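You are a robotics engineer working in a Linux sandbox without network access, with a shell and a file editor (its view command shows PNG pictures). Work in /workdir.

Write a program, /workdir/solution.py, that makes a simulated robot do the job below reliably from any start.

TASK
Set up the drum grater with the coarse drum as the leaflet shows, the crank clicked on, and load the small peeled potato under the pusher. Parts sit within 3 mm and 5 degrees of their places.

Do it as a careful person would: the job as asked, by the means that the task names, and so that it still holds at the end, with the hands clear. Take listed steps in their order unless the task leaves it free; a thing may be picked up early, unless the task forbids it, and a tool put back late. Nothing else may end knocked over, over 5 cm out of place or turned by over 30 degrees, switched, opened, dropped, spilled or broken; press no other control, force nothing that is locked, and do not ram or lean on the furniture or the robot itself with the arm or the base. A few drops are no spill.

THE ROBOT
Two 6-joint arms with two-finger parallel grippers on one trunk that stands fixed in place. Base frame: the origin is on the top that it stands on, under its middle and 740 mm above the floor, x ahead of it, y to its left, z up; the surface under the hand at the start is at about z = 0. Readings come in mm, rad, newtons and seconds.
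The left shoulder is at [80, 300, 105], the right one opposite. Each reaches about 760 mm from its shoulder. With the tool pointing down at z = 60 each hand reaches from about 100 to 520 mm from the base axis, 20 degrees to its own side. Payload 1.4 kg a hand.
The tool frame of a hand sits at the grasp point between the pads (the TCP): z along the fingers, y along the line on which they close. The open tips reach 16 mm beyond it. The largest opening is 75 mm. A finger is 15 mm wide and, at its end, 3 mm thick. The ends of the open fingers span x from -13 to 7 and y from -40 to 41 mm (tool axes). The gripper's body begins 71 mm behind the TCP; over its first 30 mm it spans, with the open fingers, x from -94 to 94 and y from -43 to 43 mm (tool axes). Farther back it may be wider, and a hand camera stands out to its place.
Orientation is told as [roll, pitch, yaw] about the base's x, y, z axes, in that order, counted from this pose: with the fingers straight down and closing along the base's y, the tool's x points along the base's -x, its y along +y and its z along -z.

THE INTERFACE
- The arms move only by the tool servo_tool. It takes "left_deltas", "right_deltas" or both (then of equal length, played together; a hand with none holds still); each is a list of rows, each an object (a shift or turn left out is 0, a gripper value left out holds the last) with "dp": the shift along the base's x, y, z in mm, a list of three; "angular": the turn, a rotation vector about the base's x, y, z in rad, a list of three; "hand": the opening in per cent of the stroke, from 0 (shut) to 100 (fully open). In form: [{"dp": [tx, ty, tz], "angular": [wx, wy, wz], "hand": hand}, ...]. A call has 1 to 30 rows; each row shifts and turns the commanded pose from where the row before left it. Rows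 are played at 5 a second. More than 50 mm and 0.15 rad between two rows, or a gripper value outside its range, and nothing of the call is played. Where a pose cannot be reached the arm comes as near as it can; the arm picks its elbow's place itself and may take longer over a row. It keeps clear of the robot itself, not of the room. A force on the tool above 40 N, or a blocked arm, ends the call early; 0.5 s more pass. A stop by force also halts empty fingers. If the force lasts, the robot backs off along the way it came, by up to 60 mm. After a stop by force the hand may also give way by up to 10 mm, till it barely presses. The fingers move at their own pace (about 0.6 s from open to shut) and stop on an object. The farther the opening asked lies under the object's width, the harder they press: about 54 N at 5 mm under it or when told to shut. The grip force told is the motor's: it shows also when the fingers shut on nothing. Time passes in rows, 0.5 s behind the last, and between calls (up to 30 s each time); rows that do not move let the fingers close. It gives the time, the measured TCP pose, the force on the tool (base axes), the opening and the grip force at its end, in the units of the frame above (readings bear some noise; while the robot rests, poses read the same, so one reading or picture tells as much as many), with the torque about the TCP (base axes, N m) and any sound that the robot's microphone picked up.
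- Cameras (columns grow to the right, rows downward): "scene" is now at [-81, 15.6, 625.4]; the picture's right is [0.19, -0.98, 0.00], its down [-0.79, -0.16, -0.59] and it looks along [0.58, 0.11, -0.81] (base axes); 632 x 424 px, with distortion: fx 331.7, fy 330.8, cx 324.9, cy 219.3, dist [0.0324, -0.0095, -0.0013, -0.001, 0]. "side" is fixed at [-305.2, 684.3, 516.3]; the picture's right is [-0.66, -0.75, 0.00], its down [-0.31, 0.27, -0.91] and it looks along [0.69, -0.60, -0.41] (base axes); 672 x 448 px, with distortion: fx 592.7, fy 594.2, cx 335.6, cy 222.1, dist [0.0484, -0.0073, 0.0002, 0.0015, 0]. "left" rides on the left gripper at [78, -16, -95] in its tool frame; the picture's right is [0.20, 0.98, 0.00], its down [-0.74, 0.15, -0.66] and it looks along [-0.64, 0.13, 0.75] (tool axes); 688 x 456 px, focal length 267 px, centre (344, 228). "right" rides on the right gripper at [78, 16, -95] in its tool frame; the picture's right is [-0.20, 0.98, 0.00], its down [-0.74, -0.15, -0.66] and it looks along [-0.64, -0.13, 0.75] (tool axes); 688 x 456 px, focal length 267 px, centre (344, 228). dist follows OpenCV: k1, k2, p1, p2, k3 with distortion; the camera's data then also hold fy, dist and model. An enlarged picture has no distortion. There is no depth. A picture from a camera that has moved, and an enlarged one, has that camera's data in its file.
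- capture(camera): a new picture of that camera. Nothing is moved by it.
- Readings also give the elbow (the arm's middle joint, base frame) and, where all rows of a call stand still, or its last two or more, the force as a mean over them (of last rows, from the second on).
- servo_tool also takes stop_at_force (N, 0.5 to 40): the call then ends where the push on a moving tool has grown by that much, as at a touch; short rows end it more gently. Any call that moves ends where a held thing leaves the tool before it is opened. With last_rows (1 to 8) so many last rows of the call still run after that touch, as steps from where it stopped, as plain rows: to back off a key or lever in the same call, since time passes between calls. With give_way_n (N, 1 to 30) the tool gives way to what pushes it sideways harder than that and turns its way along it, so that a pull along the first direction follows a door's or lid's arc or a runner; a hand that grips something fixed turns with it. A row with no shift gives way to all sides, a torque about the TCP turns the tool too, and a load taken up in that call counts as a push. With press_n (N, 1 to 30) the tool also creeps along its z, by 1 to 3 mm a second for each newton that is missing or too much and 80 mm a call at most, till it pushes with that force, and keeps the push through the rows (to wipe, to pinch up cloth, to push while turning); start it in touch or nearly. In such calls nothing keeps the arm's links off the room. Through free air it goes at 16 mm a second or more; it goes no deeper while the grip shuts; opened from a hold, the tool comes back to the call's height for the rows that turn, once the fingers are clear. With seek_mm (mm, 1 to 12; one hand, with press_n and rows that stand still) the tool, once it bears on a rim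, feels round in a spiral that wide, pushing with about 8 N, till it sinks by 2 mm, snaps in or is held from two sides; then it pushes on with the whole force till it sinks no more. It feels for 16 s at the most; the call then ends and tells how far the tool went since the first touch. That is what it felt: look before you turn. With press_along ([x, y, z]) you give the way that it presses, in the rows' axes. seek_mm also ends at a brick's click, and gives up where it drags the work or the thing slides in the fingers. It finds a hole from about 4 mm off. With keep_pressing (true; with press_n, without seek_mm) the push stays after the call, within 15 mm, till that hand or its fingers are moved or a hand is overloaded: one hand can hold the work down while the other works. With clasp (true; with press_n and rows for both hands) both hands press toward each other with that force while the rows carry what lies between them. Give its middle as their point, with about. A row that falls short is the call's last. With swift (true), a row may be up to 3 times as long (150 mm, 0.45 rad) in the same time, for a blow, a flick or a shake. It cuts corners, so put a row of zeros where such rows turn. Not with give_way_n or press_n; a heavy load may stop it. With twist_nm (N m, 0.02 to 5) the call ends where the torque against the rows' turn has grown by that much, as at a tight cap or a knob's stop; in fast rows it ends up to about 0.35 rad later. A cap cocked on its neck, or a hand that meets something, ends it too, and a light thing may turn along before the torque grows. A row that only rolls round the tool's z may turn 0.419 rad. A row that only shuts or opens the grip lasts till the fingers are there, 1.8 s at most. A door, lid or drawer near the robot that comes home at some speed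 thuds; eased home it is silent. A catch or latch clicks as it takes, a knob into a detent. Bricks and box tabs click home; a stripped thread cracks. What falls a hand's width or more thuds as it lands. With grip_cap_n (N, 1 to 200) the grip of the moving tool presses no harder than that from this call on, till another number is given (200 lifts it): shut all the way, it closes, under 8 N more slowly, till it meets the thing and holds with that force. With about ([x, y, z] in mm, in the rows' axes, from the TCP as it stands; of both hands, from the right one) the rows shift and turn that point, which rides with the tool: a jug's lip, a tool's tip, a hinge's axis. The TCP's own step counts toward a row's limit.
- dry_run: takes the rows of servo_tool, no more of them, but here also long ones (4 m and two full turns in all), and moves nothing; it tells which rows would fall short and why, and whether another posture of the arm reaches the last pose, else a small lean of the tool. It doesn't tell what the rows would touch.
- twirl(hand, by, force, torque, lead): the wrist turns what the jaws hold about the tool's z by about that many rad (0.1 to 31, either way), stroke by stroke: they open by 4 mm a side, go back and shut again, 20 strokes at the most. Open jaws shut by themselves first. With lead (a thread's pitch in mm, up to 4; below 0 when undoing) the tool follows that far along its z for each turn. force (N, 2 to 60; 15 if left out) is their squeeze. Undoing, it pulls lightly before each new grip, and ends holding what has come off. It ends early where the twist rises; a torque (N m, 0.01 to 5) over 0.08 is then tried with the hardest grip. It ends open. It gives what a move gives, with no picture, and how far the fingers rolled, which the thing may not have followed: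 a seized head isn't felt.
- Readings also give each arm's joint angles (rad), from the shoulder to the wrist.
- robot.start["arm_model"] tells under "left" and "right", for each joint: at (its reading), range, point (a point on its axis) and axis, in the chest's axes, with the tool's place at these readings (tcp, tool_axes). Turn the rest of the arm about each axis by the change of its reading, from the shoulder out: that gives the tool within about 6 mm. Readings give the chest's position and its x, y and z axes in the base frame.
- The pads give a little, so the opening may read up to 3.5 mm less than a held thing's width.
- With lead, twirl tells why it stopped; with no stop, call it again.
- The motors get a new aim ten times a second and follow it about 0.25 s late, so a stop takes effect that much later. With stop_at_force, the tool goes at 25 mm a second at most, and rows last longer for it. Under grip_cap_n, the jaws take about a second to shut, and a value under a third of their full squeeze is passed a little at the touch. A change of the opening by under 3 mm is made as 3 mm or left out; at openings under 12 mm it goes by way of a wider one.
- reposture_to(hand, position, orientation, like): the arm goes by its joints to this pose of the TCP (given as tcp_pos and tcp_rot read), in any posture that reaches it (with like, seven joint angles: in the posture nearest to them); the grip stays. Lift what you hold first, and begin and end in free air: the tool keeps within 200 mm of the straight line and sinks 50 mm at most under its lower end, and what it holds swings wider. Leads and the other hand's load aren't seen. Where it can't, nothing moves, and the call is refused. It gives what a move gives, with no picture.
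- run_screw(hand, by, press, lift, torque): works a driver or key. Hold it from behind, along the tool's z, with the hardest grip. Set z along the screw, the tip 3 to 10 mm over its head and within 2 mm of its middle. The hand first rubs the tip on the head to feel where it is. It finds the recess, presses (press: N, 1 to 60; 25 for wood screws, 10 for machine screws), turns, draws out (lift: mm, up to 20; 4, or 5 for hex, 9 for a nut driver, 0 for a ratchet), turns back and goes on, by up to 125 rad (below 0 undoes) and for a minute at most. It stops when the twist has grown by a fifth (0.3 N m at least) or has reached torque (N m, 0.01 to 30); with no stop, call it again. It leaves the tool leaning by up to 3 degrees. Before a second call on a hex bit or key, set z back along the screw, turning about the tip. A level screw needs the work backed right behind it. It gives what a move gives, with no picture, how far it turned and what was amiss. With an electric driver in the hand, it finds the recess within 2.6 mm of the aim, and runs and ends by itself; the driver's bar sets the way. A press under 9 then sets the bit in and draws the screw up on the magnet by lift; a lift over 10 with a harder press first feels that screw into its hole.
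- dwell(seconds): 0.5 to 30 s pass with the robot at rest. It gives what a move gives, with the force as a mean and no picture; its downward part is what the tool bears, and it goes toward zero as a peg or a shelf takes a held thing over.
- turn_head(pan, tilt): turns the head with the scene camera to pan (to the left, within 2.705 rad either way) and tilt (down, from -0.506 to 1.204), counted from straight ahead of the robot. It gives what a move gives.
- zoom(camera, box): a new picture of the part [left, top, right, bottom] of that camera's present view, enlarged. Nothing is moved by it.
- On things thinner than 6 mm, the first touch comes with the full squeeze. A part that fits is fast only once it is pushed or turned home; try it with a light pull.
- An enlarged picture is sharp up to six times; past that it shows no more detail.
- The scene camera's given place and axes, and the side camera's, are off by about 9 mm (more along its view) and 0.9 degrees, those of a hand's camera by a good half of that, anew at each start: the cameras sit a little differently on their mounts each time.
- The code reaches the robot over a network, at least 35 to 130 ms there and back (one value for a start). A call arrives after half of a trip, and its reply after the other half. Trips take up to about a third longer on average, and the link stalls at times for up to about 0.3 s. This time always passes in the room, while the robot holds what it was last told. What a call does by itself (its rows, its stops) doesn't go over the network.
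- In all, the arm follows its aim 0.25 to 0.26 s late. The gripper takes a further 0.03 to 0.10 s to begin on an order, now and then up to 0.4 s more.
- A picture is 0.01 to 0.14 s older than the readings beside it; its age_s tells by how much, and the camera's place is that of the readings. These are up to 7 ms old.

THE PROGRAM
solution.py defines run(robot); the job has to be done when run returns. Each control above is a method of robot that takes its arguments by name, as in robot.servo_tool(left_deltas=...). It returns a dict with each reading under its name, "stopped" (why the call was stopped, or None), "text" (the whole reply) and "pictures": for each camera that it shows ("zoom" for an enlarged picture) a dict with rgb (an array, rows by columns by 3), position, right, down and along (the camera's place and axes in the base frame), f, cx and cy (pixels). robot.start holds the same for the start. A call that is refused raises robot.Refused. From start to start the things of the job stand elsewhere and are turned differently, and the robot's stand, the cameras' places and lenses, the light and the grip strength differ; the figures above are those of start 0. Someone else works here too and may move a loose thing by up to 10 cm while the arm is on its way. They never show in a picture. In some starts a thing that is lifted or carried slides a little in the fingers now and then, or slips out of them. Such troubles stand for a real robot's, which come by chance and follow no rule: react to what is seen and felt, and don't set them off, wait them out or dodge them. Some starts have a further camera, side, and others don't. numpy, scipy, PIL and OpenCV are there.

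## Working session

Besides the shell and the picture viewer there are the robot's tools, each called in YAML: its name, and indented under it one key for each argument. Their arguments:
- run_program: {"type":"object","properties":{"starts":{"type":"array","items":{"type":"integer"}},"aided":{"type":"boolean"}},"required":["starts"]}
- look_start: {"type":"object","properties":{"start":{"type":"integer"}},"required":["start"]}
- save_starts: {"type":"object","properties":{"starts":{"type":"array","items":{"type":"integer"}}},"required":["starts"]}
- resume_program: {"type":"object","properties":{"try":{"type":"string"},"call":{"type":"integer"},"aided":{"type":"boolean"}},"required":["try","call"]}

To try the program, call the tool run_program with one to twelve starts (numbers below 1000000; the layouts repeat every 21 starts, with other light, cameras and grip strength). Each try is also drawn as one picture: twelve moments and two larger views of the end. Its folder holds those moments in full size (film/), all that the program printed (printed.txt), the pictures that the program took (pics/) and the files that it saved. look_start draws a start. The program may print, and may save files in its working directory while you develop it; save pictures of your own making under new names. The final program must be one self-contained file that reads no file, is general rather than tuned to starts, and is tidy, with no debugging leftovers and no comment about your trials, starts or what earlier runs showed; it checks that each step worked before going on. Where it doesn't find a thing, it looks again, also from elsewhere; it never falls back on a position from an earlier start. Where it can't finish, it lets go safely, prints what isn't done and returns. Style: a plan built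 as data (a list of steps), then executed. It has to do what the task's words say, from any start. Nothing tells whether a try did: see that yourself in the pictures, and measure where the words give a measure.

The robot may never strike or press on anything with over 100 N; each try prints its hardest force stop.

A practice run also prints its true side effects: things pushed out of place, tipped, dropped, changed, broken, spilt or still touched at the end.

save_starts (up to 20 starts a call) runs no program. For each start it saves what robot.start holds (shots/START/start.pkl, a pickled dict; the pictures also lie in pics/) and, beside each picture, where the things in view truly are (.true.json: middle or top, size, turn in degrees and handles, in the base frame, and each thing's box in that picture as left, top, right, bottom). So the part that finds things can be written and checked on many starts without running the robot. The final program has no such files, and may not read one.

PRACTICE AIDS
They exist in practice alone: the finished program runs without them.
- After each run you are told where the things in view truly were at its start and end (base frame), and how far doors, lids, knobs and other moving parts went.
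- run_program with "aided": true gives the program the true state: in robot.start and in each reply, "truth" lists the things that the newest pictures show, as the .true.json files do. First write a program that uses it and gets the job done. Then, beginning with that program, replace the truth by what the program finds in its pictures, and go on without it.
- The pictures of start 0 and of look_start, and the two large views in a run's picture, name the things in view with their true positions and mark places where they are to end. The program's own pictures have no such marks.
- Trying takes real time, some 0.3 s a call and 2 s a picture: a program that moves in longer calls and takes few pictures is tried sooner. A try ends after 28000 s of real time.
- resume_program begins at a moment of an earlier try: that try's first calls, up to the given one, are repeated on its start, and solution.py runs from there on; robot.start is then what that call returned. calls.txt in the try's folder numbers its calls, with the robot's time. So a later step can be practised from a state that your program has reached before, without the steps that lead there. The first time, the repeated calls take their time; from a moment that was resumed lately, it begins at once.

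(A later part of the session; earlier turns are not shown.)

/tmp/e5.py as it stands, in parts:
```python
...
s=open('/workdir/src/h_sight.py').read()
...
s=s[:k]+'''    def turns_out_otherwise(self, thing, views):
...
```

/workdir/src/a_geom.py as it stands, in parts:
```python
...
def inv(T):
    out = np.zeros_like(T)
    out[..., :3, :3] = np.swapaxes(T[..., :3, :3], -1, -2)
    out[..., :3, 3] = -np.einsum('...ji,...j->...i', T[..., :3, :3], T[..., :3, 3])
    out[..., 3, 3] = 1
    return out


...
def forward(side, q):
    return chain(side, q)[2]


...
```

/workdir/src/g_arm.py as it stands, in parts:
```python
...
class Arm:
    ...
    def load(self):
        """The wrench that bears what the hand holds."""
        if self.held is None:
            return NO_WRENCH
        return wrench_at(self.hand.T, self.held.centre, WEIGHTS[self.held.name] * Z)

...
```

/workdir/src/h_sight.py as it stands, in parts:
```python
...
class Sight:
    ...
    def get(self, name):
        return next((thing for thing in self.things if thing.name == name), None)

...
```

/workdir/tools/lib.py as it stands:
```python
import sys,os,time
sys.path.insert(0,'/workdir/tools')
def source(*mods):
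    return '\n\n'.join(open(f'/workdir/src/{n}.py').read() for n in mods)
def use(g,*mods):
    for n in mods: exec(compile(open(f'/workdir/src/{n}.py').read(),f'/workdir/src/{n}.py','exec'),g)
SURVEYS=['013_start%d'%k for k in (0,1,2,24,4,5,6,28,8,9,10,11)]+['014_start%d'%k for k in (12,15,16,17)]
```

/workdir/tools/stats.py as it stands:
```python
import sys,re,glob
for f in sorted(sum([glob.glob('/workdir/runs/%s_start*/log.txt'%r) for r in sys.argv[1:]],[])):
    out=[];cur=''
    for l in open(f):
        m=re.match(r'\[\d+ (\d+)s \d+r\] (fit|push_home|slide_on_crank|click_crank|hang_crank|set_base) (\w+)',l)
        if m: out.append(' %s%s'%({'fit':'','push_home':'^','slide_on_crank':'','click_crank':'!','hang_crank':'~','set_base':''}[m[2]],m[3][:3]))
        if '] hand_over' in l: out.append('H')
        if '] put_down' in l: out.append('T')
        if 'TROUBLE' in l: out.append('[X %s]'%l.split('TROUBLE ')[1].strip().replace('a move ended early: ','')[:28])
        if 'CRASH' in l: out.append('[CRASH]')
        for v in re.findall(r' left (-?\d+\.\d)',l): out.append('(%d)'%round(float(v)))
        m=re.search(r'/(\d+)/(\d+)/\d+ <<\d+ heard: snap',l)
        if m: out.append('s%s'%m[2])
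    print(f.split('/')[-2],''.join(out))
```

run_program:
  starts: [61,62,63,64,65]

```text
start 61: the program ran to its end; ended at 1348 s after 937 calls; force stops 0; side effects: none; picture: runs/035_start61/film.png
truly, at the start (base frame, mm): drum grater base middle [356.0, 29.0, 52.0], turned -177.0 degrees; small steel bowl middle [381.0, 346.0, 35.0], turned -89.0 degrees; grater housing middle [414.0, -137.0, 88.0], turned 23.0 degrees; locking pin middle [296.0, -167.0, 31.0], turned -85.0 degrees; coarse grating drum middle [280.0, 215.0, 41.0], turned 91.0 degrees; small peeled potato middle [271.0, 342.0, 31.0], turned -69.0 degrees; potato pusher middle [419.0, -324.0, 47.0], turned 164.0 degrees; grater crank middle [317.0, -289.0, 21.0], turned 2.0 degrees; fine grating drum middle [385.0, 217.0, 41.0], turned 91.0 degrees; drum board middle [334.0, 273.0, 12.0], turned -89.0 degrees; housing board middle [369.0, -229.0, 13.0], turned -88.0 degrees; drum grater leaflet middle [583.0, 308.0, 133.0], turned -88.0 degrees; sev press leaflet middle [607.0, -173.0, 133.0], turned -90.0 degrees; orange napkin middle [324.0, 519.0, 17.0], its own corners [[425.0, 587.0, 1.0], [378.0, 512.0, 1.0], [258.0, 431.0, 1.0], [213.0, 533.0, 1.0]], 28% lying open
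truly, at the end (base frame, mm): drum grater base middle [293.0, 25.0, 52.0], turned -92.0 degrees; small steel bowl middle [295.0, 61.0, 38.0], turned -47.0 degrees; grater housing middle [292.0, -20.0, 158.0], turned -92.0 degrees; locking pin middle [287.0, -20.0, 91.0], turned 87.0 degrees; coarse grating drum middle [292.0, -24.0, 141.0], turned 179.0 degrees; small peeled potato middle [291.0, -23.0, 188.0], turned -173.0 degrees; potato pusher middle [292.0, -20.0, 245.0], turned -92.0 degrees; grater crank middle [290.0, -89.0, 116.0], turned -129.0 degrees; orange napkin middle [324.0, 519.0, 17.0], its own corners [[425.0, 587.0, 1.0], [378.0, 512.0, 1.0], [258.0, 431.0, 1.0], [213.0, 533.0, 1.0]], 28% lying open
Trouble: the base is not where it was.
Trouble: a move ended early: stopped in row 4 (right hand): the held thing left the tool; the commanded pose is now the measured one.

start 62: the simulator could not run this start; take another

start 63: the program ran to its end; ended at 1286 s after 990 calls; force stops 0; side effects: none; picture: runs/035_start63/film.png
truly, at the start (base frame, mm): drum grater base middle [289.0, 38.0, 52.0], turned 10.0 degrees; small steel bowl middle [406.0, 346.0, 35.0], turned -90.0 degrees; grater housing middle [433.0, -146.0, 88.0], turned -128.0 degrees; locking pin middle [282.0, -155.0, 31.0], turned -79.0 degrees; coarse grating drum middle [303.0, 216.0, 41.0], turned 91.0 degrees; small peeled potato middle [190.0, 336.0, 20.0], turned 83.0 degrees; potato pusher middle [398.0, -300.0, 47.0], turned -83.0 degrees; grater crank middle [315.0, -275.0, 21.0], turned 7.0 degrees; fine grating drum middle [408.0, 216.0, 41.0], turned 91.0 degrees; drum board middle [358.0, 274.0, 12.0], turned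 -90.0 degrees; housing board middle [361.0, -211.0, 13.0], turned -83.0 degrees; drum grater leaflet middle [602.0, 294.0, 133.0], turned -93.0 degrees; sev press leaflet middle [607.0, -173.0, 133.0], turned -90.0 degrees; orange napkin middle [324.0, 519.0, 17.0], its own corners [[425.0, 587.0, 1.0], [378.0, 512.0, 1.0], [258.0, 430.0, 1.0], [213.0, 533.0, 1.0]], 28% lying open
truly, at the end (base frame, mm): drum grater base middle [272.0, 32.0, 52.0], turned -92.0 degrees; small steel bowl middle [275.0, 67.0, 38.0], turned -122.0 degrees; grater housing middle [271.0, -12.0, 158.0], turned -94.0 degrees; locking pin middle [266.0, -12.0, 91.0], turned 86.0 degrees; coarse grating drum middle [271.0, -16.0, 141.0], turned 178.0 degrees; small peeled potato middle [269.0, -12.0, 188.0], turned 36.0 degrees; potato pusher middle [272.0, -13.0, 247.0], turned -94.0 degrees; grater crank middle [266.0, -81.0, 116.0], turned -159.0 degrees; orange napkin middle [324.0, 519.0, 17.0], its own corners [[425.0, 587.0, 1.0], [378.0, 512.0, 1.0], [258.0, 430.0, 1.0], [213.0, 533.0, 1.0]], 28% lying open

start 64: the program ran to its end; ended at 1352 s after 1091 calls; force stops 0; side effects: none; picture: runs/035_start64/film.png
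truly, at the start (base frame, mm): drum grater base middle [211.0, -136.0, 52.0], turned -21.0 degrees; small steel bowl middle [356.0, 196.0, 35.0], turned -90.0 degrees; grater housing middle [375.0, -324.0, 88.0], turned -76.0 degrees; locking pin middle [231.0, -310.0, 31.0], turned -88.0 degrees; coarse grating drum middle [253.0, 66.0, 41.0], turned 90.0 degrees; small peeled potato middle [173.0, 69.0, 23.0], turned -172.0 degrees; potato pusher middle [354.0, -474.0, 47.0], turned -118.0 degrees; grater crank middle [244.0, -433.0, 21.0], turned -2.0 degrees; orange napkin middle [274.0, 369.0, 17.0], its own corners [[375.0, 437.0, 1.0], [328.0, 362.0, 1.0], [208.0, 280.0, 1.0], [163.0, 383.0, 1.0]], 28% lying open; drum grater leaflet middle [549.0, 140.0, 133.0], turned -89.0 degrees; drum board middle [308.0, 124.0, 12.0], turned -90.0 degrees; fine grating drum middle [358.0, 66.0, 41.0], turned 90.0 degrees; housing board middle [300.0, -376.0, 13.0], turned -92.0 degrees
truly, at the end (base frame, mm): drum grater base middle [242.0, -124.0, 52.0], turned -91.0 degrees; small steel bowl middle [244.0, -89.0, 38.0], turned -111.0 degrees; grater housing middle [242.0, -168.0, 158.0], turned -90.0 degrees; locking pin middle [219.0, -170.0, 91.0], turned -75.0 degrees; coarse grating drum middle [242.0, -172.0, 141.0], turned -180.0 degrees; small peeled potato middle [240.0, -167.0, 191.0], turned 147.0 degrees; potato pusher middle [244.0, -169.0, 250.0], turned -90.0 degrees; grater crank middle [243.0, -238.0, 116.0], turned -6.0 degrees; orange napkin middle [274.0, 369.0, 17.0], its own corners [[375.0, 437.0, 1.0], [328.0, 362.0, 1.0], [208.0, 280.0, 1.0], [163.0, 383.0, 1.0]], 28% lying open; housing board middle [300.0, -376.0, 13.0], turned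 -92.0 degrees
Trouble: a move ended early: right hand out of reach, approached as far as the arm can: row 14 (row 14: the arm would meet the robot's body; short by 7.0 mm and 0.052 rad).
Trouble: a move ended early: right hand out of reach, approached as far as the arm can: row 6 (row 6: the arm would meet the robot's body; short by 19.0 mm and 0.07 rad).
Trouble: no hand gets at the pin.
Trouble: no hand gets at the pin.
Trouble: a move ended early: stopped in row 11 (right hand): the held thing left the tool; the commanded pose is now the measured one.
Not done: push the pin home.

start 65: the program ran to its end; ended at 1303 s after 1069 calls; force stops 0; side effects: none; picture: runs/035_start65/film.png
truly, at the start (base frame, mm): drum grater base middle [216.0, 25.0, 52.0], turned 21.0 degrees; small steel bowl middle [306.0, 346.0, 35.0], turned -90.0 degrees; grater housing middle [341.0, -181.0, 88.0], turned -57.0 degrees; locking pin middle [187.0, -165.0, 31.0], turned -87.0 degrees; coarse grating drum middle [203.0, 216.0, 41.0], turned 90.0 degrees; small peeled potato middle [196.0, 344.0, 31.0], turned -70.0 degrees; potato pusher middle [341.0, -385.0, 42.0], turned 131.0 degrees; grater crank middle [204.0, -288.0, 21.0], turned 0.0 degrees; drum grater leaflet middle [521.0, 268.0, 133.0], turned -91.0 degrees; fine grating drum middle [308.0, 216.0, 41.0], turned 90.0 degrees; sev press leaflet middle [507.0, -173.0, 133.0], turned -90.0 degrees; drum board middle [258.0, 274.0, 12.0], turned -90.0 degrees; housing board middle [258.0, -230.0, 13.0], turned -90.0 degrees; orange napkin middle [224.0, 519.0, 17.0], its own corners [[325.0, 587.0, 1.0], [278.0, 512.0, 1.0], [158.0, 430.0, 1.0], [113.0, 533.0, 1.0]], 28% lying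 open
truly, at the end (base frame, mm): drum grater base middle [242.0, 21.0, 52.0], turned -89.0 degrees; small steel bowl middle [243.0, 57.0, 38.0], turned -97.0 degrees; grater housing middle [243.0, -23.0, 158.0], turned -87.0 degrees; locking pin middle [238.0, -24.0, 91.0], turned 91.0 degrees; coarse grating drum middle [243.0, -27.0, 141.0], turned -176.0 degrees; small peeled potato middle [244.0, -26.0, 188.0], turned 127.0 degrees; potato pusher middle [244.0, -23.0, 245.0], turned -87.0 degrees; grater crank middle [247.0, -92.0, 116.0], turned -23.0 degrees; orange napkin middle [225.0, 520.0, 16.0], its own corners [[326.0, 589.0, 1.0], [284.0, 512.0, 1.0], [158.0, 431.0, 1.0], [113.0, 533.0, 1.0]], 28% lying open; drum board middle [258.0, 274.0, 12.0], turned -90.0 degrees
Trouble: the left arm finds no free way.
Trouble: the left arm finds no free way.
```

```bash
cd /workdir; cat tools/l.sh; grep -n "fit \|push_home\|TROUBLE\|slide_on\|hang_" runs/035_start64/log.txt | cut -c1-170
```

```text
#!/bin/sh
# l.sh run start [from] [width] [to] : short log without looks
sed -n "/${3:-take_stock}/,/${5:-NEVER}/p" /workdir/runs/$1_start$2/log.txt | grep -v '^ *[~^]*$\|take_stock$\|^  \. boa\|^ *\. (\|\] look' | sed 's/missing \[\] //; s/ fin\[[^]]*\]//; s/ [0-9]*r\]/]/' | cut -c1-${4:-200}
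18:[92 127s 225r] fit bowl
41:[154 200s 332r] fit housing
72:[259 329s 518r] fit pin
110:[391 522s 787r] push_home pin
113:    [395 545s 810r] TROUBLE a move ended early: right hand out of reach, approached as far as the arm can: row 14 (row 14: the arm would meet the robot's body; short 
117:[410 564s 835r] push_home pin
120:    [415 587s 855r] TROUBLE a move ended early: right hand out of reach, approached as far as the arm can: row 6 (row 6: the arm would meet the robot's body; short by
124:[430 604s 877r] push_home pin
126:    [430 604s 877r] TROUBLE no hand gets at the pin
130:[440 604s 889r] push_home pin
132:    [440 604s 889r] TROUBLE no hand gets at the pin
136:[450 604s 901r] fit drum
164:[552 733s 1090r] push_home drum
177:[600 796s 1164r] slide_on_crank crank
188:    [627 833s 1204r] TROUBLE a move ended early: stopped in row 11 (right hand): the held thing left the tool; the commanded pose is now the measured one
194:[642 842s 1224r] slide_on_crank crank
228:[758 976s 1431r] hang_crank crank
246:[815 1036s 1531r] hang_crank crank
264:[872 1089s 1617r] fit potato
291:[946 1189s 1736r] fit pusher
```

```bash
cd /workdir; python tools/stats.py 035 | cut -c1-260; grep -n "TROUBLE" -B6 runs/035_start65/log.txt | cut -c1-200 | head -50
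```

```text
035_start61  bas[X the base is not where it was] bas bow(0) houT(-1) pinH(0) ^pin dru(0) ^dru cra(-4)s19 pot(-2) pus[X stopped in row 4 (right hand] pus(0)
035_start63  bas bow(0) hou(-2) pinH(0) ^pin dru(-1) ^dru craT(-3)s11 ~cra bow(0) pot(-2) pus(21)(0)
035_start64  bas bow(0) hou(-4) pinH(0) ^pin[X right hand out of reach, app] ^pin[X right hand out of reach, app] ^pin[X no hand gets at the pin] ^pin[X no hand gets at the pin] dru(-1) ^dru cra[X stopped in row 11 (right han] cra(-4)s10 ~cra ~cra pot(0) pus(1
035_start65  bas bow(0) hou(-2) pinH[X the left arm finds no free w] pin[X the left arm finds no free w]T pin(35)(37)(37)(0) ^pin dru(0) ^dru cra(-10)s23 ~cra pot(-2) pus(20)(0)
86-    [285 363s 561r] look 36 s:pin54 r:pin77 l:boa89,pin64 | pin 1.2/0.5
87-    . opening 16.5
88-    [286 365s 564r] let_go right left hand
89-    [293 381s 587r] look 37 s:pin63 l:boa87,pin67 | pin 0.7/0.1
90-  . seat 7.6
91-  [293 381s 588r] insert left
92:    [293 381s 594r] TROUBLE the left arm finds no free way
--
96-  [297 397s 612r] look 38 l:pin64 | pin 3.8/3.6
97-  . boa86 boa84 bas64 fin69 dru63 pus73 pot62 cra60 hou92 bow74
98-  [307 397s 622r] survey 39 missing [] bas[243,21,52] fin[309,218,39] hou<-0.8 0.4> bow<0.0 1.1> dru[203,217,39] pus[340,-385,42] pot[196,347,32] cra[204,-288,21] pin[198,492,265]
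99-[307 397s 622r] fit pin
100-  . seat 12.9
101-  [307 397s 623r] insert left
102:    [307 397s 629r] TROUBLE the left arm finds no free way
```

```bash
cd /workdir; sed -n '95,133p;264,320p' runs/035_start64/log.txt | cut -c1-230 | grep -v "^  \. boa"; grep -n "" runs/035_start64/calls.txt | sed -n '393,398p' | cut -c1-300
```

```text
    [332 434s 672r] look 40 s:boa40,pin60 l:boa94,boa79,bas61,hou88,bow87,pin66 | pin 0.2/0.2
  . seat 8.5
  [332 434s 673r] insert left
    . watch 0.76 of 16
    [342 463s 710r] look 41 s:hou68 r:hou75,pin76,boa79,bas81,bow71 l:pin66,boa67 | pin 3.4/1.5 hou 6.3/0.7
    . (3.4 F2) (2.7 F1) (1.1) (0.8)
    [349 470s 719r] look 42 s:hou68 r:boa79,bas78,hou73,bow69,pin74 l:pin63 | pin 0.7/0.9 hou 1.6/0.7
    . off 1.3 1.8 (2.5 F1) (1.3) (1.0) (0.9) (0.8)
    [356 474s 727r] look 43 s:hou69 r:boa79,bas74,hou74,bow69,pin68 l:pin60 | pin 0.4/0.4 hou 1.4/0.4
    . off 1.0 1.1 44.3~1.0/0/0 41.3~1.4/0/-0 38.2~1.1/0/1 36.3~0.9/0/1 33.3~1.1/0/-1 27.4~0.6/0/1 22.7~0.9/0/1 18.3~1.3/0/1 13.1~2.2/0/1 7.7~2.1/0/-0 5.6~1.6/0/-0 1.6~1.9/0/1 0.5~2.1/0/2 left -0.3
  [370 488s 750r] let_go left housing
  [375 493s 758r] look 44 r:hou73,pin76,boa80,bas79,bow63 l:hou65,bow89 | pin 7.5/3.6 hou 4.7/0.8
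[375 493s 758r] take_stock
  [391 522s 787r] survey 45 missing [] bas[243,-124,52] fin[360,67,38] hou<0.4 0.1> bow<0.0 0.8> dru[254,68,38] pus[353,-474,47] pot[173,69,22] cra[244,-433,21] pin<18.4 0.5>
[391 522s 787r] push_home pin
  [391 522s 787r] bear_on pin
    . <<395 right hand out of reach, approached as far as the arm can: row 14 (row 14: the arm would meet the robot's body; short by 7.0 mm and 0.052 rad)>>
    [395 545s 810r] TROUBLE a move ended early: right hand out of reach, approached as far as the arm can: row 14 (row 14: the arm would meet the robot's body; short by 7.0 mm and 0.052 rad)
[395 545s 810r] take_stock
  [410 564s 835r] survey 46 missing [] bas[243,-124,52] fin[360,67,38] hou<0.4 0.3> bow<0.0 0.9> dru[254,68,38] pus[353,-474,47] pot[173,69,22] cra[244,-433,21] pin<18.6 1.2>
[410 564s 835r] push_home pin
  [410 564s 835r] bear_on pin
    . <<415 right hand out of reach, approached as far as the arm can: row 6 (row 6: the arm would meet the robot's body; short by 19.0 mm and 0.07 rad)>>
    [415 587s 855r] TROUBLE a move ended early: right hand out of reach, approached as far as the arm can: row 6 (row 6: the arm would meet the robot's body; short by 19.0 mm and 0.07 rad)
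[415 587s 855r] take_stock
  [430 604s 877r] survey 47 missing [] bas[243,-124,52] fin[360,67,38] hou<0.3 0.4> bow<0.0 0.9> dru[254,68,38] pus[353,-474,47] pot[173,69,22] cra[244,-433,21] pin<18.8 1.5>
[430 604s 877r] push_home pin
  [430 604s 877r] bear_on pin
    [430 604s 877r] TROUBLE no hand gets at the pin
[430 604s 877r] take_stock
  [440 604s 889r] survey 48 missing [] bas[243,-124,52] fin[360,67,38] hou<0.3 0.4> bow<0.0 0.9> dru[254,68,38] pus[353,-474,47] cra[244,-433,21] pin<18.8 1.5> pot[175,69,22]
[440 604s 889r] push_home pin
  [440 604s 889r] bear_on pin
    [440 604s 889r] TROUBLE no hand gets at the pin
[440 604s 889r] take_stock
[872 1089s 1617r] fit potato
  . [2.4 2.9 3.8 3.8]
  [872 1089s 1623r] pick right potato grip([0. 0. 0.] w42 back48)
    [877 1113s 1641r] look 100 r:boa74,pot54 | pot 10.2/1.6
    . (1.9) (2.7 F1) (2.6 F1) (1.1) (0.6) (0.5)
    [884 1120s 1647r] look 101 r:boa64,pot54 | pot 1.7/0.3
    . (1.3) (2.1 F2) (0.8) (0.7) (1.5) (0.6) (0.9)
    [892 1127s 1654r] look 102 r:boa46,pot50 | pot 2.3/0.4
    . (3.0 F1) (0.8) (0.9) (1.1) (0.8) (0.6) (0.6)
    [899 1132s 1659r] look 103 r:boa42,pot50 | pot 0.5/0.1
    . opening 46.1
    [902 1138s 1666r] look 104 r:pot45,boa49 | pot 1.4/0.0
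  . seat 3.7
  [902 1138s 1667r] insert right
    [906 1145s 1678r] look 105 s:boa85,hou75,dru55,bow84,cra67,pin75 r:boa77,hou75,pot66 | pot 2.0/0.0 hou 6.3/1.2
    . (1.2) (2.1 F2) (1.2) (1.4) (1.2) (0.7) (0.8)
    [915 1152s 1689r] look 106 s:hou73,dru60,bow81,cra70,pin74 r:boa78,hou74,pot64 | pot 0.7/0.0 hou 1.3/0.2
    . off 2.1 0.2 (0.6) (1.3) (0.5)
    [920 1156s 1695r] look 107 s:hou74,dru60,bow82,cra70,pin75 r:hou74,pot61 | pot 0.3/0.0 hou 0.5/0.1
    . off 0.3 0.4 7.8~0.3/0/0 6.6~1.0/0/1 4.2~2.0/0/1 1.7~1.2/0/0 left 0.0
  [925 1161s 1701r] let_go right housing
  [928 1166s 1706r] peek
    [932 1173s 1716r] look 108 s:hou76,dru68,bow81,cra63,pin72 r:boa93,bas60,hou78,bow77,cra63,pin85 | hou 5.1/1.0
    . hopper 0.85 seated potato 1.00
[933 1173s 1718r] take_stock
  [946 1189s 1736r] survey 109 missing [] bas[243,-124,52] fin[360,67,38] hou<-0.5 0.3> bow<0.0 1.0> dru<0.3 0.9> pus[353,-474,47] pin<18.6 0.4> cra<-0.8 2.3> pot<0.0 0.0>
[946 1189s 1736r] fit pusher
  . [1.8 1.9 5.5 5.5]
  [946 1189s 1740r] pick right pusher grip([ 0.  0. 69.] w29 back48)
    . alike 51:15
    [952 1209s 1756r] look 110 s:boa90,pus62 r:boa51,pus63 | pus 3.5/1.5
    . (1.7) (0.5) alike 80:20
    [956 1212s 1760r] look 111 s:boa89,pus57 r:boa53,pus56 | pus 2.7/0.9
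    . (1.0) (2.2 F1) (0.6) (0.7) (0.6) alike 84:21
    [963 1218s 1766r] look 112 s:boa92,pus61 r:boa49,pus62 | pus 2.7/0.9
    . (2.6 F1) (1.7) (1.0) (1.5) (1.1) (1.2) (1.2) alike 62:14
    [971 1224s 1772r] look 113 s:boa90,pus67 r:boa51,pus62 | pus 0.5/0.3
    . opening 29.0 alike 84:13
    [975 1229s 1778r] look 114 s:boa90,pus66 r:pus70 | pus 2.1/1.0
  . seat 5.7
  [975 1229s 1778r] insert right
    . watch 0.67 of 94 alike 149:8
    [984 1251s 1803r] look 115 s:boa82,hou75,dru54,bow86,pus63,cra67,pin78 l:boa86,hou73,dru80,pus66 r:hou88,pus61 | pus 1.4/1.1 hou 3.8/1.1
    . (3.9 F2) (4.6 F2) (3.3 F1) (2.0 F0) (0.4) alike 143:13
    [992 1258s 1813r] look 116 s:boa85,hou73,dru55,bow86,pus63,cra70,pin73 l:boa92,hou71,dru81,pus65 r:hou85,pus64 | pus 0.1/0.4 hou 2.6/0.6
    . off 1.2 0.6 (1.6) (2.0) (1.6) (1.4) (1.2) (0.4) alike 139:13
    [1000 1264s 1822r] look 117 s:boa86,hou73,dru58,bow86,pus62,cra70,pin74 l:boa91,hou72,dru80,pus67 r:hou82,pus63 | pus 0.2/0.3 hou 0.7/0.3
    . off 0.3 0.4 27.5~0.3/0/1 25.2~2.5/0/0 24.0~2.1/1/1 21.1~1.6/1/3 20.7~1.7/2/-0 19.0~3.1/2/3 19.1~2.0/3/4 17.7~3.3/3/4 18.1~3.2/3/2 left 18.3 alike 142:9
    [1014 1277s 1844r] look 118 s:boa85,hou75,dru51,bow83,pus65,cra71,pin73 l:boa76,hou70,dru80,pus65 r:hou83,pus65 | pus 0.1/0.4 hou 2.7/0.2
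    . (2.2 F2) (1.0) (1.1) (1.0) (1.0) (1.6) (1.2) alike 145:12
    [1023 1283s 1854r] look 119 s:boa84,hou74,dru53,bow85,pus67,cra70,pin75 l:boa89,hou71,dru82,pus65 r:hou82,pus68 | pus 0.0/0.3 hou 1.3/0.3
    . off 1.7 1.1 (2.3 F1) (2.3 F2) (1.1) (1.3) (1.2) (0.7) (1.4) alike 119:7
    [1032 1289s 1863r] look 120 s:boa84,hou74,dru53,bow85,pus61,cra70,pin78 l:boa92,hou73,dru81,pus67 r:hou84,pus69 | pus 0.0/0.1 hou 0.8/0.2
    . off 0.9 0.7 26.0~0.9/0/0 24.2~2.1/0/1 22.9~2.5/0/1 22.2~1.8/1/2 20.4~1.8/1/2 20.9~1.5/2/2 18.6~2.7/2/3 20.0~2.0/3/4 18.1~2.8/3/3 18.5~2.9/3/3 left 18.3 alike 143:13
    [1047 1303s 1886r] look 121 s:boa86,hou77,dru55,bow86,pus66,cra71,pin76 l:boa86,hou72,dru82,pus66 r:hou81,pus67 | pus 0.1/0.3 hou 2.8/0.2
    . (1.4) (2.5 F2) (0.6) (1.8) (1.2) (0.8) (0.5) alike 145:14
393:393 538.8 s servo_tool
394:394 541.6 s servo_tool
395:395 545.0 s servo_tool
396:396 548.9 s servo_tool
397:397 552.9 s servo_tool
398:398 559.6 s servo_tool
```

```bash
cd /workdir; sed -n '321,345p' runs/035_start64/log.txt | cut -c1-260 | grep -v "^  \. boa"; ls runs/035_start64 | grep "^v1[0-2]" | tr '\n' ' '; ls runs/035_start64/film | head -20
```

```text
    [1057 1310s 1897r] look 122 s:boa82,hou75,dru53,bow86,pus61,cra71,pin76 l:boa89,hou72,dru82,pus66 r:hou81,pus68 | pus 0.3/0.4 hou 1.2/0.3
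    . off 0.7 0.5 26.8~0.7/0/1 24.4~0.6/0/0 21.8~1.2/0/0 20.1~1.6/0/0 18.2~1.2/0/1 17.0~0.3/0/-0 12.4~2.0/0/1 6.9~2.0/0/0 4.6~2.1/0/-1 3.2~2.8/0/0 2.1~3.0/1/2 left -0.7
  [1069 1323s 1915r] let_go right housing
  [1075 1328s 1922r] look 123 s:hou74,dru57,bow85,pus60,cra67,pin76 l:boa95,hou77,dru78,pus70 r:hou83,pus61 | pus 5.4/5.0 hou 4.0/0.3
[1075 1328s 1922r] take_stock
  [1091 1351s 1945r] survey 124 missing [] bas[243,-124,52] fin[360,67,38] hou<-0.0 0.4> bow<0.0 1.0> dru<0.1 0.3> pus<1.6 3.4> pin<19.3 1.6> cra<-0.6 2.8> pot<0.0 0.0>
[1091 1351s 1945r] end MB 601 cpu 272
v100_right.jpg v101_right.jpg v102_right.jpg v103_right.jpg v104_right.jpg v105_right.jpg v105_scene.jpg v106_right.jpg v106_scene.jpg v107_right.jpg v107_scene.jpg v108_right.jpg v108_scene.jpg v109_survey.jpg v110_right.jpg v110_scene.jpg v111_right.jpg v111_scene.jpg v112_right.jpg v112_scene.jpg v113_right.jpg v113_scene.jpg v114_right.jpg v114_scene.jpg v115_left.jpg v115_right.jpg v115_scene.jpg v116_left.jpg v116_right.jpg v116_scene.jpg v117_left.jpg v117_right.jpg v117_scene.jpg v118_left.jpg v118_right.jpg v118_scene.jpg v119_left.jpg v119_right.jpg v119_scene.jpg v120_left.jpg v120_right.jpg v120_scene.jpg v121_left.jpg v121_right.jpg v121_scene.jpg v122_left.jpg v122_right.jpg v122_scene.jpg v123_left.jpg v123_right.jpg v123_scene.jpg v124_survey.jpg 00_0s.png
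01_72s.png
02_127s.png
03_195s.png
04_297s.png
05_460s.png
06_613s.png
07_733s.png
08_842s.png
09_1030s.png
10_1189s.png
11_1352s.png
```

```bash
cd /workdir; python - <<'E'
import json,glob
for d in sorted(glob.glob('shots/*'),key=lambda s:int(s.split('/')[1])):
    fs=glob.glob(d+'/pics/*scene*.true.json')
    if not fs: continue
    t=json.load(open(fs[0])); t=t if isinstance(t,list) else t.get('things',t)
    for x in t:
        if 'peeled' in x['name']: print(d[6:],{k:v for k,v in x.items() if k not in('name','box')})
E
grep -h "opening 4[0-9]" runs/03[035]*/log.txt | head -0; for r in runs/028_* runs/029_* runs/030_* runs/033_* runs/035_*; do echo $r $(grep -A12 "pick .* potato" $r/log.txt | grep -o "opening [0-9.]*" | tr '\n' ' ') $(grep -o "pot\[[^]]*\]" $r/log.txt | tail -1) $(grep -o "pus<[^>]*>" $r/log.txt | tail -1); done
```

```text
0 {'centre': [190.0, 336.0, 20.0], 'size': [46.0, 42.0, 41.0], 'yaw': 83.0, 'tilt': 140, 'foot_top_z': [-10.0, 51.0]}
1 {'centre': [173.0, 69.0, 23.0], 'size': [46.0, 42.0, 41.0], 'yaw': -172.0, 'tilt': 19, 'foot_top_z': [-4.0, 50.0]}
2 {'centre': [196.0, 344.0, 31.0], 'size': [46.0, 42.0, 41.0], 'yaw': -70.0, 'tilt': 0, 'foot_top_z': [10.0, 51.0]}
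4 {'centre': [279.0, 340.0, 31.0], 'size': [46.0, 42.0, 41.0], 'yaw': -69.0, 'tilt': 0, 'foot_top_z': [10.0, 51.0]}
5 {'centre': [201.0, 166.0, 31.0], 'size': [46.0, 42.0, 41.0], 'yaw': 178.0, 'tilt': 0, 'foot_top_z': [10.0, 51.0]}
6 {'centre': [163.0, 200.0, 21.0], 'size': [46.0, 42.0, 41.0], 'yaw': 114.0, 'tilt': 76, 'foot_top_z': [-5.0, 46.0]}
8 {'centre': [171.0, 210.0, 20.0], 'size': [46.0, 42.0, 41.0], 'yaw': 20.0, 'tilt': 104, 'foot_top_z': [-5.0, 46.0]}
9 {'centre': [296.0, 344.0, 31.0], 'size': [46.0, 42.0, 41.0], 'yaw': -70.0, 'tilt': 0, 'foot_top_z': [10.0, 51.0]}
10 {'centre': [220.0, 276.0, 21.0], 'size': [46.0, 42.0, 41.0], 'yaw': -175.0, 'tilt': 0, 'foot_top_z': [0.0, 41.0]}
11 {'centre': [224.0, 283.0, 22.0], 'size': [46.0, 42.0, 41.0], 'yaw': -80.0, 'tilt': 11, 'foot_top_z': [-2.0, 46.0]}
12 {'centre': [224.0, 163.0, 31.0], 'size': [46.0, 42.0, 41.0], 'yaw': 126.0, 'tilt': 0, 'foot_top_z': [10.0, 51.0]}
13 {'centre': [222.0, 329.0, 21.0], 'size': [46.0, 42.0, 41.0], 'yaw': -122.0, 'tilt': 7, 'foot_top_z': [-2.0, 44.0]}
14 {'centre': [312.0, 331.0, 31.0], 'size': [46.0, 42.0, 41.0], 'yaw': 126.0, 'tilt': 0, 'foot_top_z': [10.0, 51.0]}
15 {'centre': [140.0, 76.0, 20.0], 'size': [46.0, 42.0, 41.0], 'yaw': -95.0, 'tilt': 105, 'foot_top_z': [-7.0, 48.0]}
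16 {'centre': [221.0, 182.0, 31.0], 'size': [46.0, 42.0, 41.0], 'yaw': 32.0, 'tilt': 0, 'foot_top_z': [10.0, 51.0]}
17 {'centre': [260.0, 344.0, 31.0], 'size': [46.0, 42.0, 41.0], 'yaw': 137.0, 'tilt': 0, 'foot_top_z': [10.0, 51.0]}
18 {'centre': [88.0, 157.0, 20.0], 'size': [46.0, 42.0, 41.0], 'yaw': -108.0, 'tilt': 105, 'foot_top_z': [-7.0, 48.0]}
19 {'centre': [271.0, 342.0, 31.0], 'size': [46.0, 42.0, 41.0], 'yaw': -69.0, 'tilt': 0, 'foot_top_z': [10.0, 51.0]}
20 {'centre': [169.0, 160.0, 21.0], 'size': [46.0, 42.0, 41.0], 'yaw': -109.0, 'tilt': 5, 'foot_top_z': [-1.0, 44.0]}
21 {'centre': [190.0, 336.0, 20.0], 'size': [46.0, 42.0, 41.0], 'yaw': 83.0, 'tilt': 140, 'foot_top_z': [-10.0, 51.0]}
22 {'centre': [173.0, 69.0, 23.0], 'size': [46.0, 42.0, 41.0], 'yaw': -172.0, 'tilt': 19, 'foot_top_z': [-4.0, 50.0]}
23 {'centre': [196.0, 344.0, 31.0], 'size': [46.0, 42.0, 41.0], 'yaw': -70.0, 'tilt': 0, 'foot_top_z': [10.0, 51.0]}
24 {'centre': [232.0, 169.0, 31.0], 'size': [46.0, 42.0, 41.0], 'yaw': 48.0, 'tilt': 0, 'foot_top_z': [10.0, 51.0]}
25 {'centre': [279.0, 340.0, 31.0], 'size': [46.0, 42.0, 41.0], 'yaw': -69.0, 'tilt': 0, 'foot_top_z': [10.0, 51.0]}
26 {'centre': [201.0, 166.0, 31.0], 'size': [46.0, 42.0, 41.0], 'yaw': 178.0, 'tilt': 0, 'foot_top_z': [10.0, 51.0]}
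27 {'centre': [163.0, 200.0, 21.0], 'size': [46.0, 42.0, 41.0], 'yaw': 114.0, 'tilt': 76, 'foot_top_z': [-5.0, 46.0]}
28 {'centre': [193.0, 194.0, 31.0], 'size': [46.0, 42.0, 41.0], 'yaw': -108.0, 'tilt': 0, 'foot_top_z': [10.0, 51.0]}
29 {'centre': [171.0, 210.0, 20.0], 'size': [46.0, 42.0, 41.0], 'yaw': 20.0, 'tilt': 104, 'foot_top_z': [-5.0, 46.0]}
30 {'centre': [296.0, 344.0, 31.0], 'size': [46.0, 42.0, 41.0], 'yaw': -70.0, 'tilt': 0, 'foot_top_z': [10.0, 51.0]}
31 {'centre': [220.0, 276.0, 21.0], 'size': [46.0, 42.0, 41.0], 'yaw': -175.0, 'tilt': 0, 'foot_top_z': [0.0, 41.0]}
32 {'centre': [224.0, 283.0, 22.0], 'size': [46.0, 42.0, 41.0], 'yaw': -80.0, 'tilt': 11, 'foot_top_z': [-2.0, 46.0]}
33 {'centre': [224.0, 163.0, 31.0], 'size': [46.0, 42.0, 41.0], 'yaw': 126.0, 'tilt': 0, 'foot_top_z': [10.0, 51.0]}
34 {'centre': [222.0, 329.0, 21.0], 'size': [46.0, 42.0, 41.0], 'yaw': -122.0, 'tilt': 7, 'foot_top_z': [-2.0, 44.0]}
35 {'centre': [312.0, 331.0, 31.0], 'size': [46.0, 42.0, 41.0], 'yaw': 126.0, 'tilt': 0, 'foot_top_z': [10.0, 51.0]}
36 {'centre': [140.0, 76.0, 20.0], 'size': [46.0, 42.0, 41.0], 'yaw': -95.0, 'tilt': 105, 'foot_top_z': [-7.0, 48.0]}
37 {'centre': [221.0, 182.0, 31.0], 'size': [46.0, 42.0, 41.0], 'yaw': 32.0, 'tilt': 0, 'foot_top_z': [10.0, 51.0]}
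38 {'centre': [260.0, 344.0, 31.0], 'size': [46.0, 42.0, 41.0], 'yaw': 137.0, 'tilt': 0, 'foot_top_z': [10.0, 51.0]}
39 {'centre': [88.0, 157.0, 20.0], 'size': [46.0, 42.0, 41.0], 'yaw': -108.0, 'tilt': 105, 'foot_top_z': [-7.0, 48.0]}
runs/028_start1 opening 40.6 pot[173,69,22] pus<0.9 0.4>
runs/028_start2 opening 44.5 pot[196,346,32] pus<-2.5 1.2>
runs/028_start4 opening 44.8 pot[278,340,32]
runs/028_start8 opening 44.5 pot[171,209,22] pus<1.2 2.4>
runs/029_start47 opening 45.4 pot[199,165,32]
runs/029_start52 opening 44.7 pot[220,276,22] pus<-2.4 1.8>
runs/029_start54 opening 44.9 pot[222,163,32] pus<-2.9 1.8>
runs/029_start6 opening 45.1 pot[163,200,22] pus<-3.3 1.8>
runs/029_start60 opening 45.7 pot[88,158,22] pus<-2.9 1.0>
runs/030_start45 pot[233,171,32]
runs/030_start49 opening 41.1 pot[193,195,32] pus<-2.4 0.7>
runs/030_start51 opening 45.0 pot[295,344,32] pus<-2.7 1.4>
runs/030_start53 opening 40.9 pot[224,285,22] pus<-2.6 2.1>
runs/030_start57 opening 43.0 pot[140,77,22] pus<-3.7 0.5>
runs/033_start41 pot[168,160,22]
runs/033_start55 opening 42.1 pot[222,328,22]
runs/033_start56 opening 44.5 pot[315,333,32] pus<-1.2 0.9>
runs/033_start58 opening 45.4 pot[225,184,32] pus<-2.4 2.6>
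runs/033_start59 opening 44.7 pot[258,343,32] pus<-2.6 0.5>
runs/035_start61 opening 45.0 pot[270,342,32] pus<-3.6 1.4>
runs/035_start63 opening 43.5 pot[189,336,22] pus<-1.3 2.5>
runs/035_start64 opening 46.1 pot[175,69,22] pus<1.6 3.4>
runs/035_start65 opening 41.5 pot[196,347,32] pus<-2.8 1.9>
```

```bash
cd /workdir/tools; cat > t37.py <<'E'
from t8 import *
import re,glob
for r in sorted(glob.glob('/workdir/runs/0[23]*_start*')):
    try: L=open(r+'/log.txt').read()
    except: continue
    m=list(re.finditer(r'pick (\w+) potato.*?opening ([\d.]+).*?insert (\w+)(.*?)let_go',L,flags=re.S))
    if not m or r.split('/')[-1][:3] in('031','032','034'): continue
    m=m[-1]; n=int(re.findall(r'look (\d+)',m.group(4))[-1])
    try: st=pickle.load(open(r+'/state%03d.pkl'%n,'rb'))
    except: continue
    th={k:T for k,T,p in st['things']}; side=m.group(3); H=inv(th['housing'])@forward(side,st['arms'][side][0])
    P=inv(th['housing'])@th['potato']
    pus=re.findall(r'pus<([-\d.]+)',L)
    print(r.split('/')[-1],side,'open',m.group(2),'y',np.round(H[:3,1],2),'z',np.round(H[:3,2],2),'pot',np.round(P[:3,3],1),'miss',pus[-1:] , re.findall(r'([\d.]+)/\d+/-?\d+ left',m.group(4))[-1:])
E
OMP_NUM_THREADS=1 python t37.py
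```

```text
023_start0 left open 43.7 y [-0.35  0.94 -0.  ] z [ 0.94  0.35 -0.01] pot [1.000e-01 1.000e-01 1.778e+02] miss ['0.1'] ['3.3']
026_start2 left open 44.4 y [-0.33  0.94  0.01] z [0.94 0.33 0.  ] pot [  0.3  -0.3 178.7] miss [] ['0.8']
028_start1 left open 40.6 y [-0.35  0.94  0.  ] z [ 0.94  0.35 -0.01] pot [  0.2   0.2 180.4] miss ['0.9'] ['11.7']
028_start2 left open 44.5 y [-0.34  0.94  0.01] z [0.94 0.34 0.  ] pot [-1.000e-01  5.000e-01  1.779e+02] miss ['-2.5'] ['1.4']
028_start4 left open 44.8 y [-0.35  0.94  0.  ] z [ 0.94  0.35 -0.02] pot [ 1.000e-01 -7.000e-01  1.786e+02] miss [] ['1.4']
028_start8 left open 44.5 y [-0.34  0.94 -0.  ] z [0.94 0.34 0.02] pot [ -0.5   0.2 180.4] miss ['1.2'] ['2.4']
029_start47 right open 45.4 y [-0.72 -0.7   0.  ] z [-0.43  0.45 -0.78] pot [  0.8   0.2 177.7] miss [] ['1.0']
029_start52 right open 44.7 y [-0.49 -0.86 -0.13] z [-0.51  0.41 -0.76] pot [  0.5  -0.  179.9] miss ['-2.4'] ['7.4']
029_start54 right open 44.9 y [-0.86 -0.51  0.01] z [-0.33  0.54 -0.78] pot [ -0.4  -0.2 179.7] miss ['-2.9'] ['2.0']
029_start6 right open 45.1 y [-0.87 -0.5   0.01] z [-0.33  0.56 -0.76] pot [  0.2   0.5 179.8] miss ['-3.3'] ['4.6']
029_start60 right open 45.7 y [-0.87 -0.5   0.01] z [-0.32  0.54 -0.78] pot [-2.000e-01  1.000e-01  1.808e+02] miss ['-2.9'] ['1.8']
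030_start49 right open 41.1 y [-0.97 -0.26  0.01] z [-0.17  0.62 -0.77] pot [  0.    0.  179.6] miss ['-2.4'] ['1.0']
030_start51 left open 45.0 y [-0.71  0.7  -0.01] z [ 0.46  0.45 -0.76] pot [  0.9  -0.4 181.2] miss ['-2.7'] ['0.1']
030_start53 right open 40.9 y [-0.25 -0.96 -0.12] z [-0.6   0.25 -0.76] pot [ -0.3   0.2 179.5] miss ['-2.6'] ['1.3']
030_start57 right open 43.0 y [-0.87 -0.5   0.01] z [-0.32  0.55 -0.77] pot [ -0.2  -0.3 181.1] miss ['-3.7'] ['0.4']
033_start55 left open 42.1 y [-0.7   0.71 -0.01] z [ 0.46  0.44 -0.77] pot [  0.3  -0.3 177.8] miss [] ['0.4']
033_start56 left open 44.5 y [-0.7   0.71  0.01] z [ 0.45  0.45 -0.77] pot [-1.000e-01 -3.000e-01  1.817e+02] miss ['-1.2'] ['1.3']
033_start58 right open 45.4 y [-0.87 -0.5  -0.  ] z [-0.32  0.56 -0.77] pot [-1.000e-01  3.000e-01  1.812e+02] miss ['-2.4'] ['1.5']
033_start59 left open 44.7 y [-0.7   0.71  0.  ] z [ 0.45  0.45 -0.77] pot [  0.3   0.4 179.4] miss ['-2.6'] ['0.5']
035_start61 left open 45.0 y [-0.5   0.87 -0.  ] z [ 0.56  0.32 -0.76] pot [-1.000e-01 -5.000e-01  1.802e+02] miss ['-3.6'] ['1.4']
035_start63 right open 43.5 y [-0.7  -0.7   0.12] z [-0.59  0.49 -0.64] pot [  0.2  -0.2 180. ] miss ['-1.3'] ['0.9']
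035_start64 right open 46.1 y [-0.7  -0.7  -0.11] z [-0.4   0.52 -0.76] pot [ 1.000e-01 -2.000e-01  1.808e+02] miss ['1.6'] ['1.2']
035_start65 left open 41.5 y [-0.26  0.96  0.12] z [ 0.6   0.26 -0.76] pot [  0.    0.2 180.5] miss ['-2.8'] ['0.3']
```

```bash
cd /workdir; python - <<'E'
import cv2
a=cv2.imread('runs/035_start64/film.png'); print(a.shape)
h=a.shape[0]
cv2.imwrite('view/a.jpg',a[int(h*0.55):],[cv2.IMWRITE_JPEG_QUALITY,85])
E
ls start0/pics; cat start0/pics/000_scene.json | head -c 600; grep -il "place\|goal\|target" shots/0/pics/*.json
```

```text
(1000, 1280, 3)
000_left.json
000_left.png
000_right.json
000_right.png
000_scene.json
000_scene.png
000_side.json
000_side.png
{"position": [-81.0, 15.6, 625.4], "right": [0.1938, -0.981, 0.0], "down": [-0.7945, -0.157, -0.5866], "along": [0.5755, 0.1137, -0.8099], "f": 331.7, "cx": 324.9, "cy": 219.3, "fy": 330.8, "dist": [0.0324, -0.0095, -0.0013, -0.001, 0], "model": "radial", "age_s": 0.024}
```

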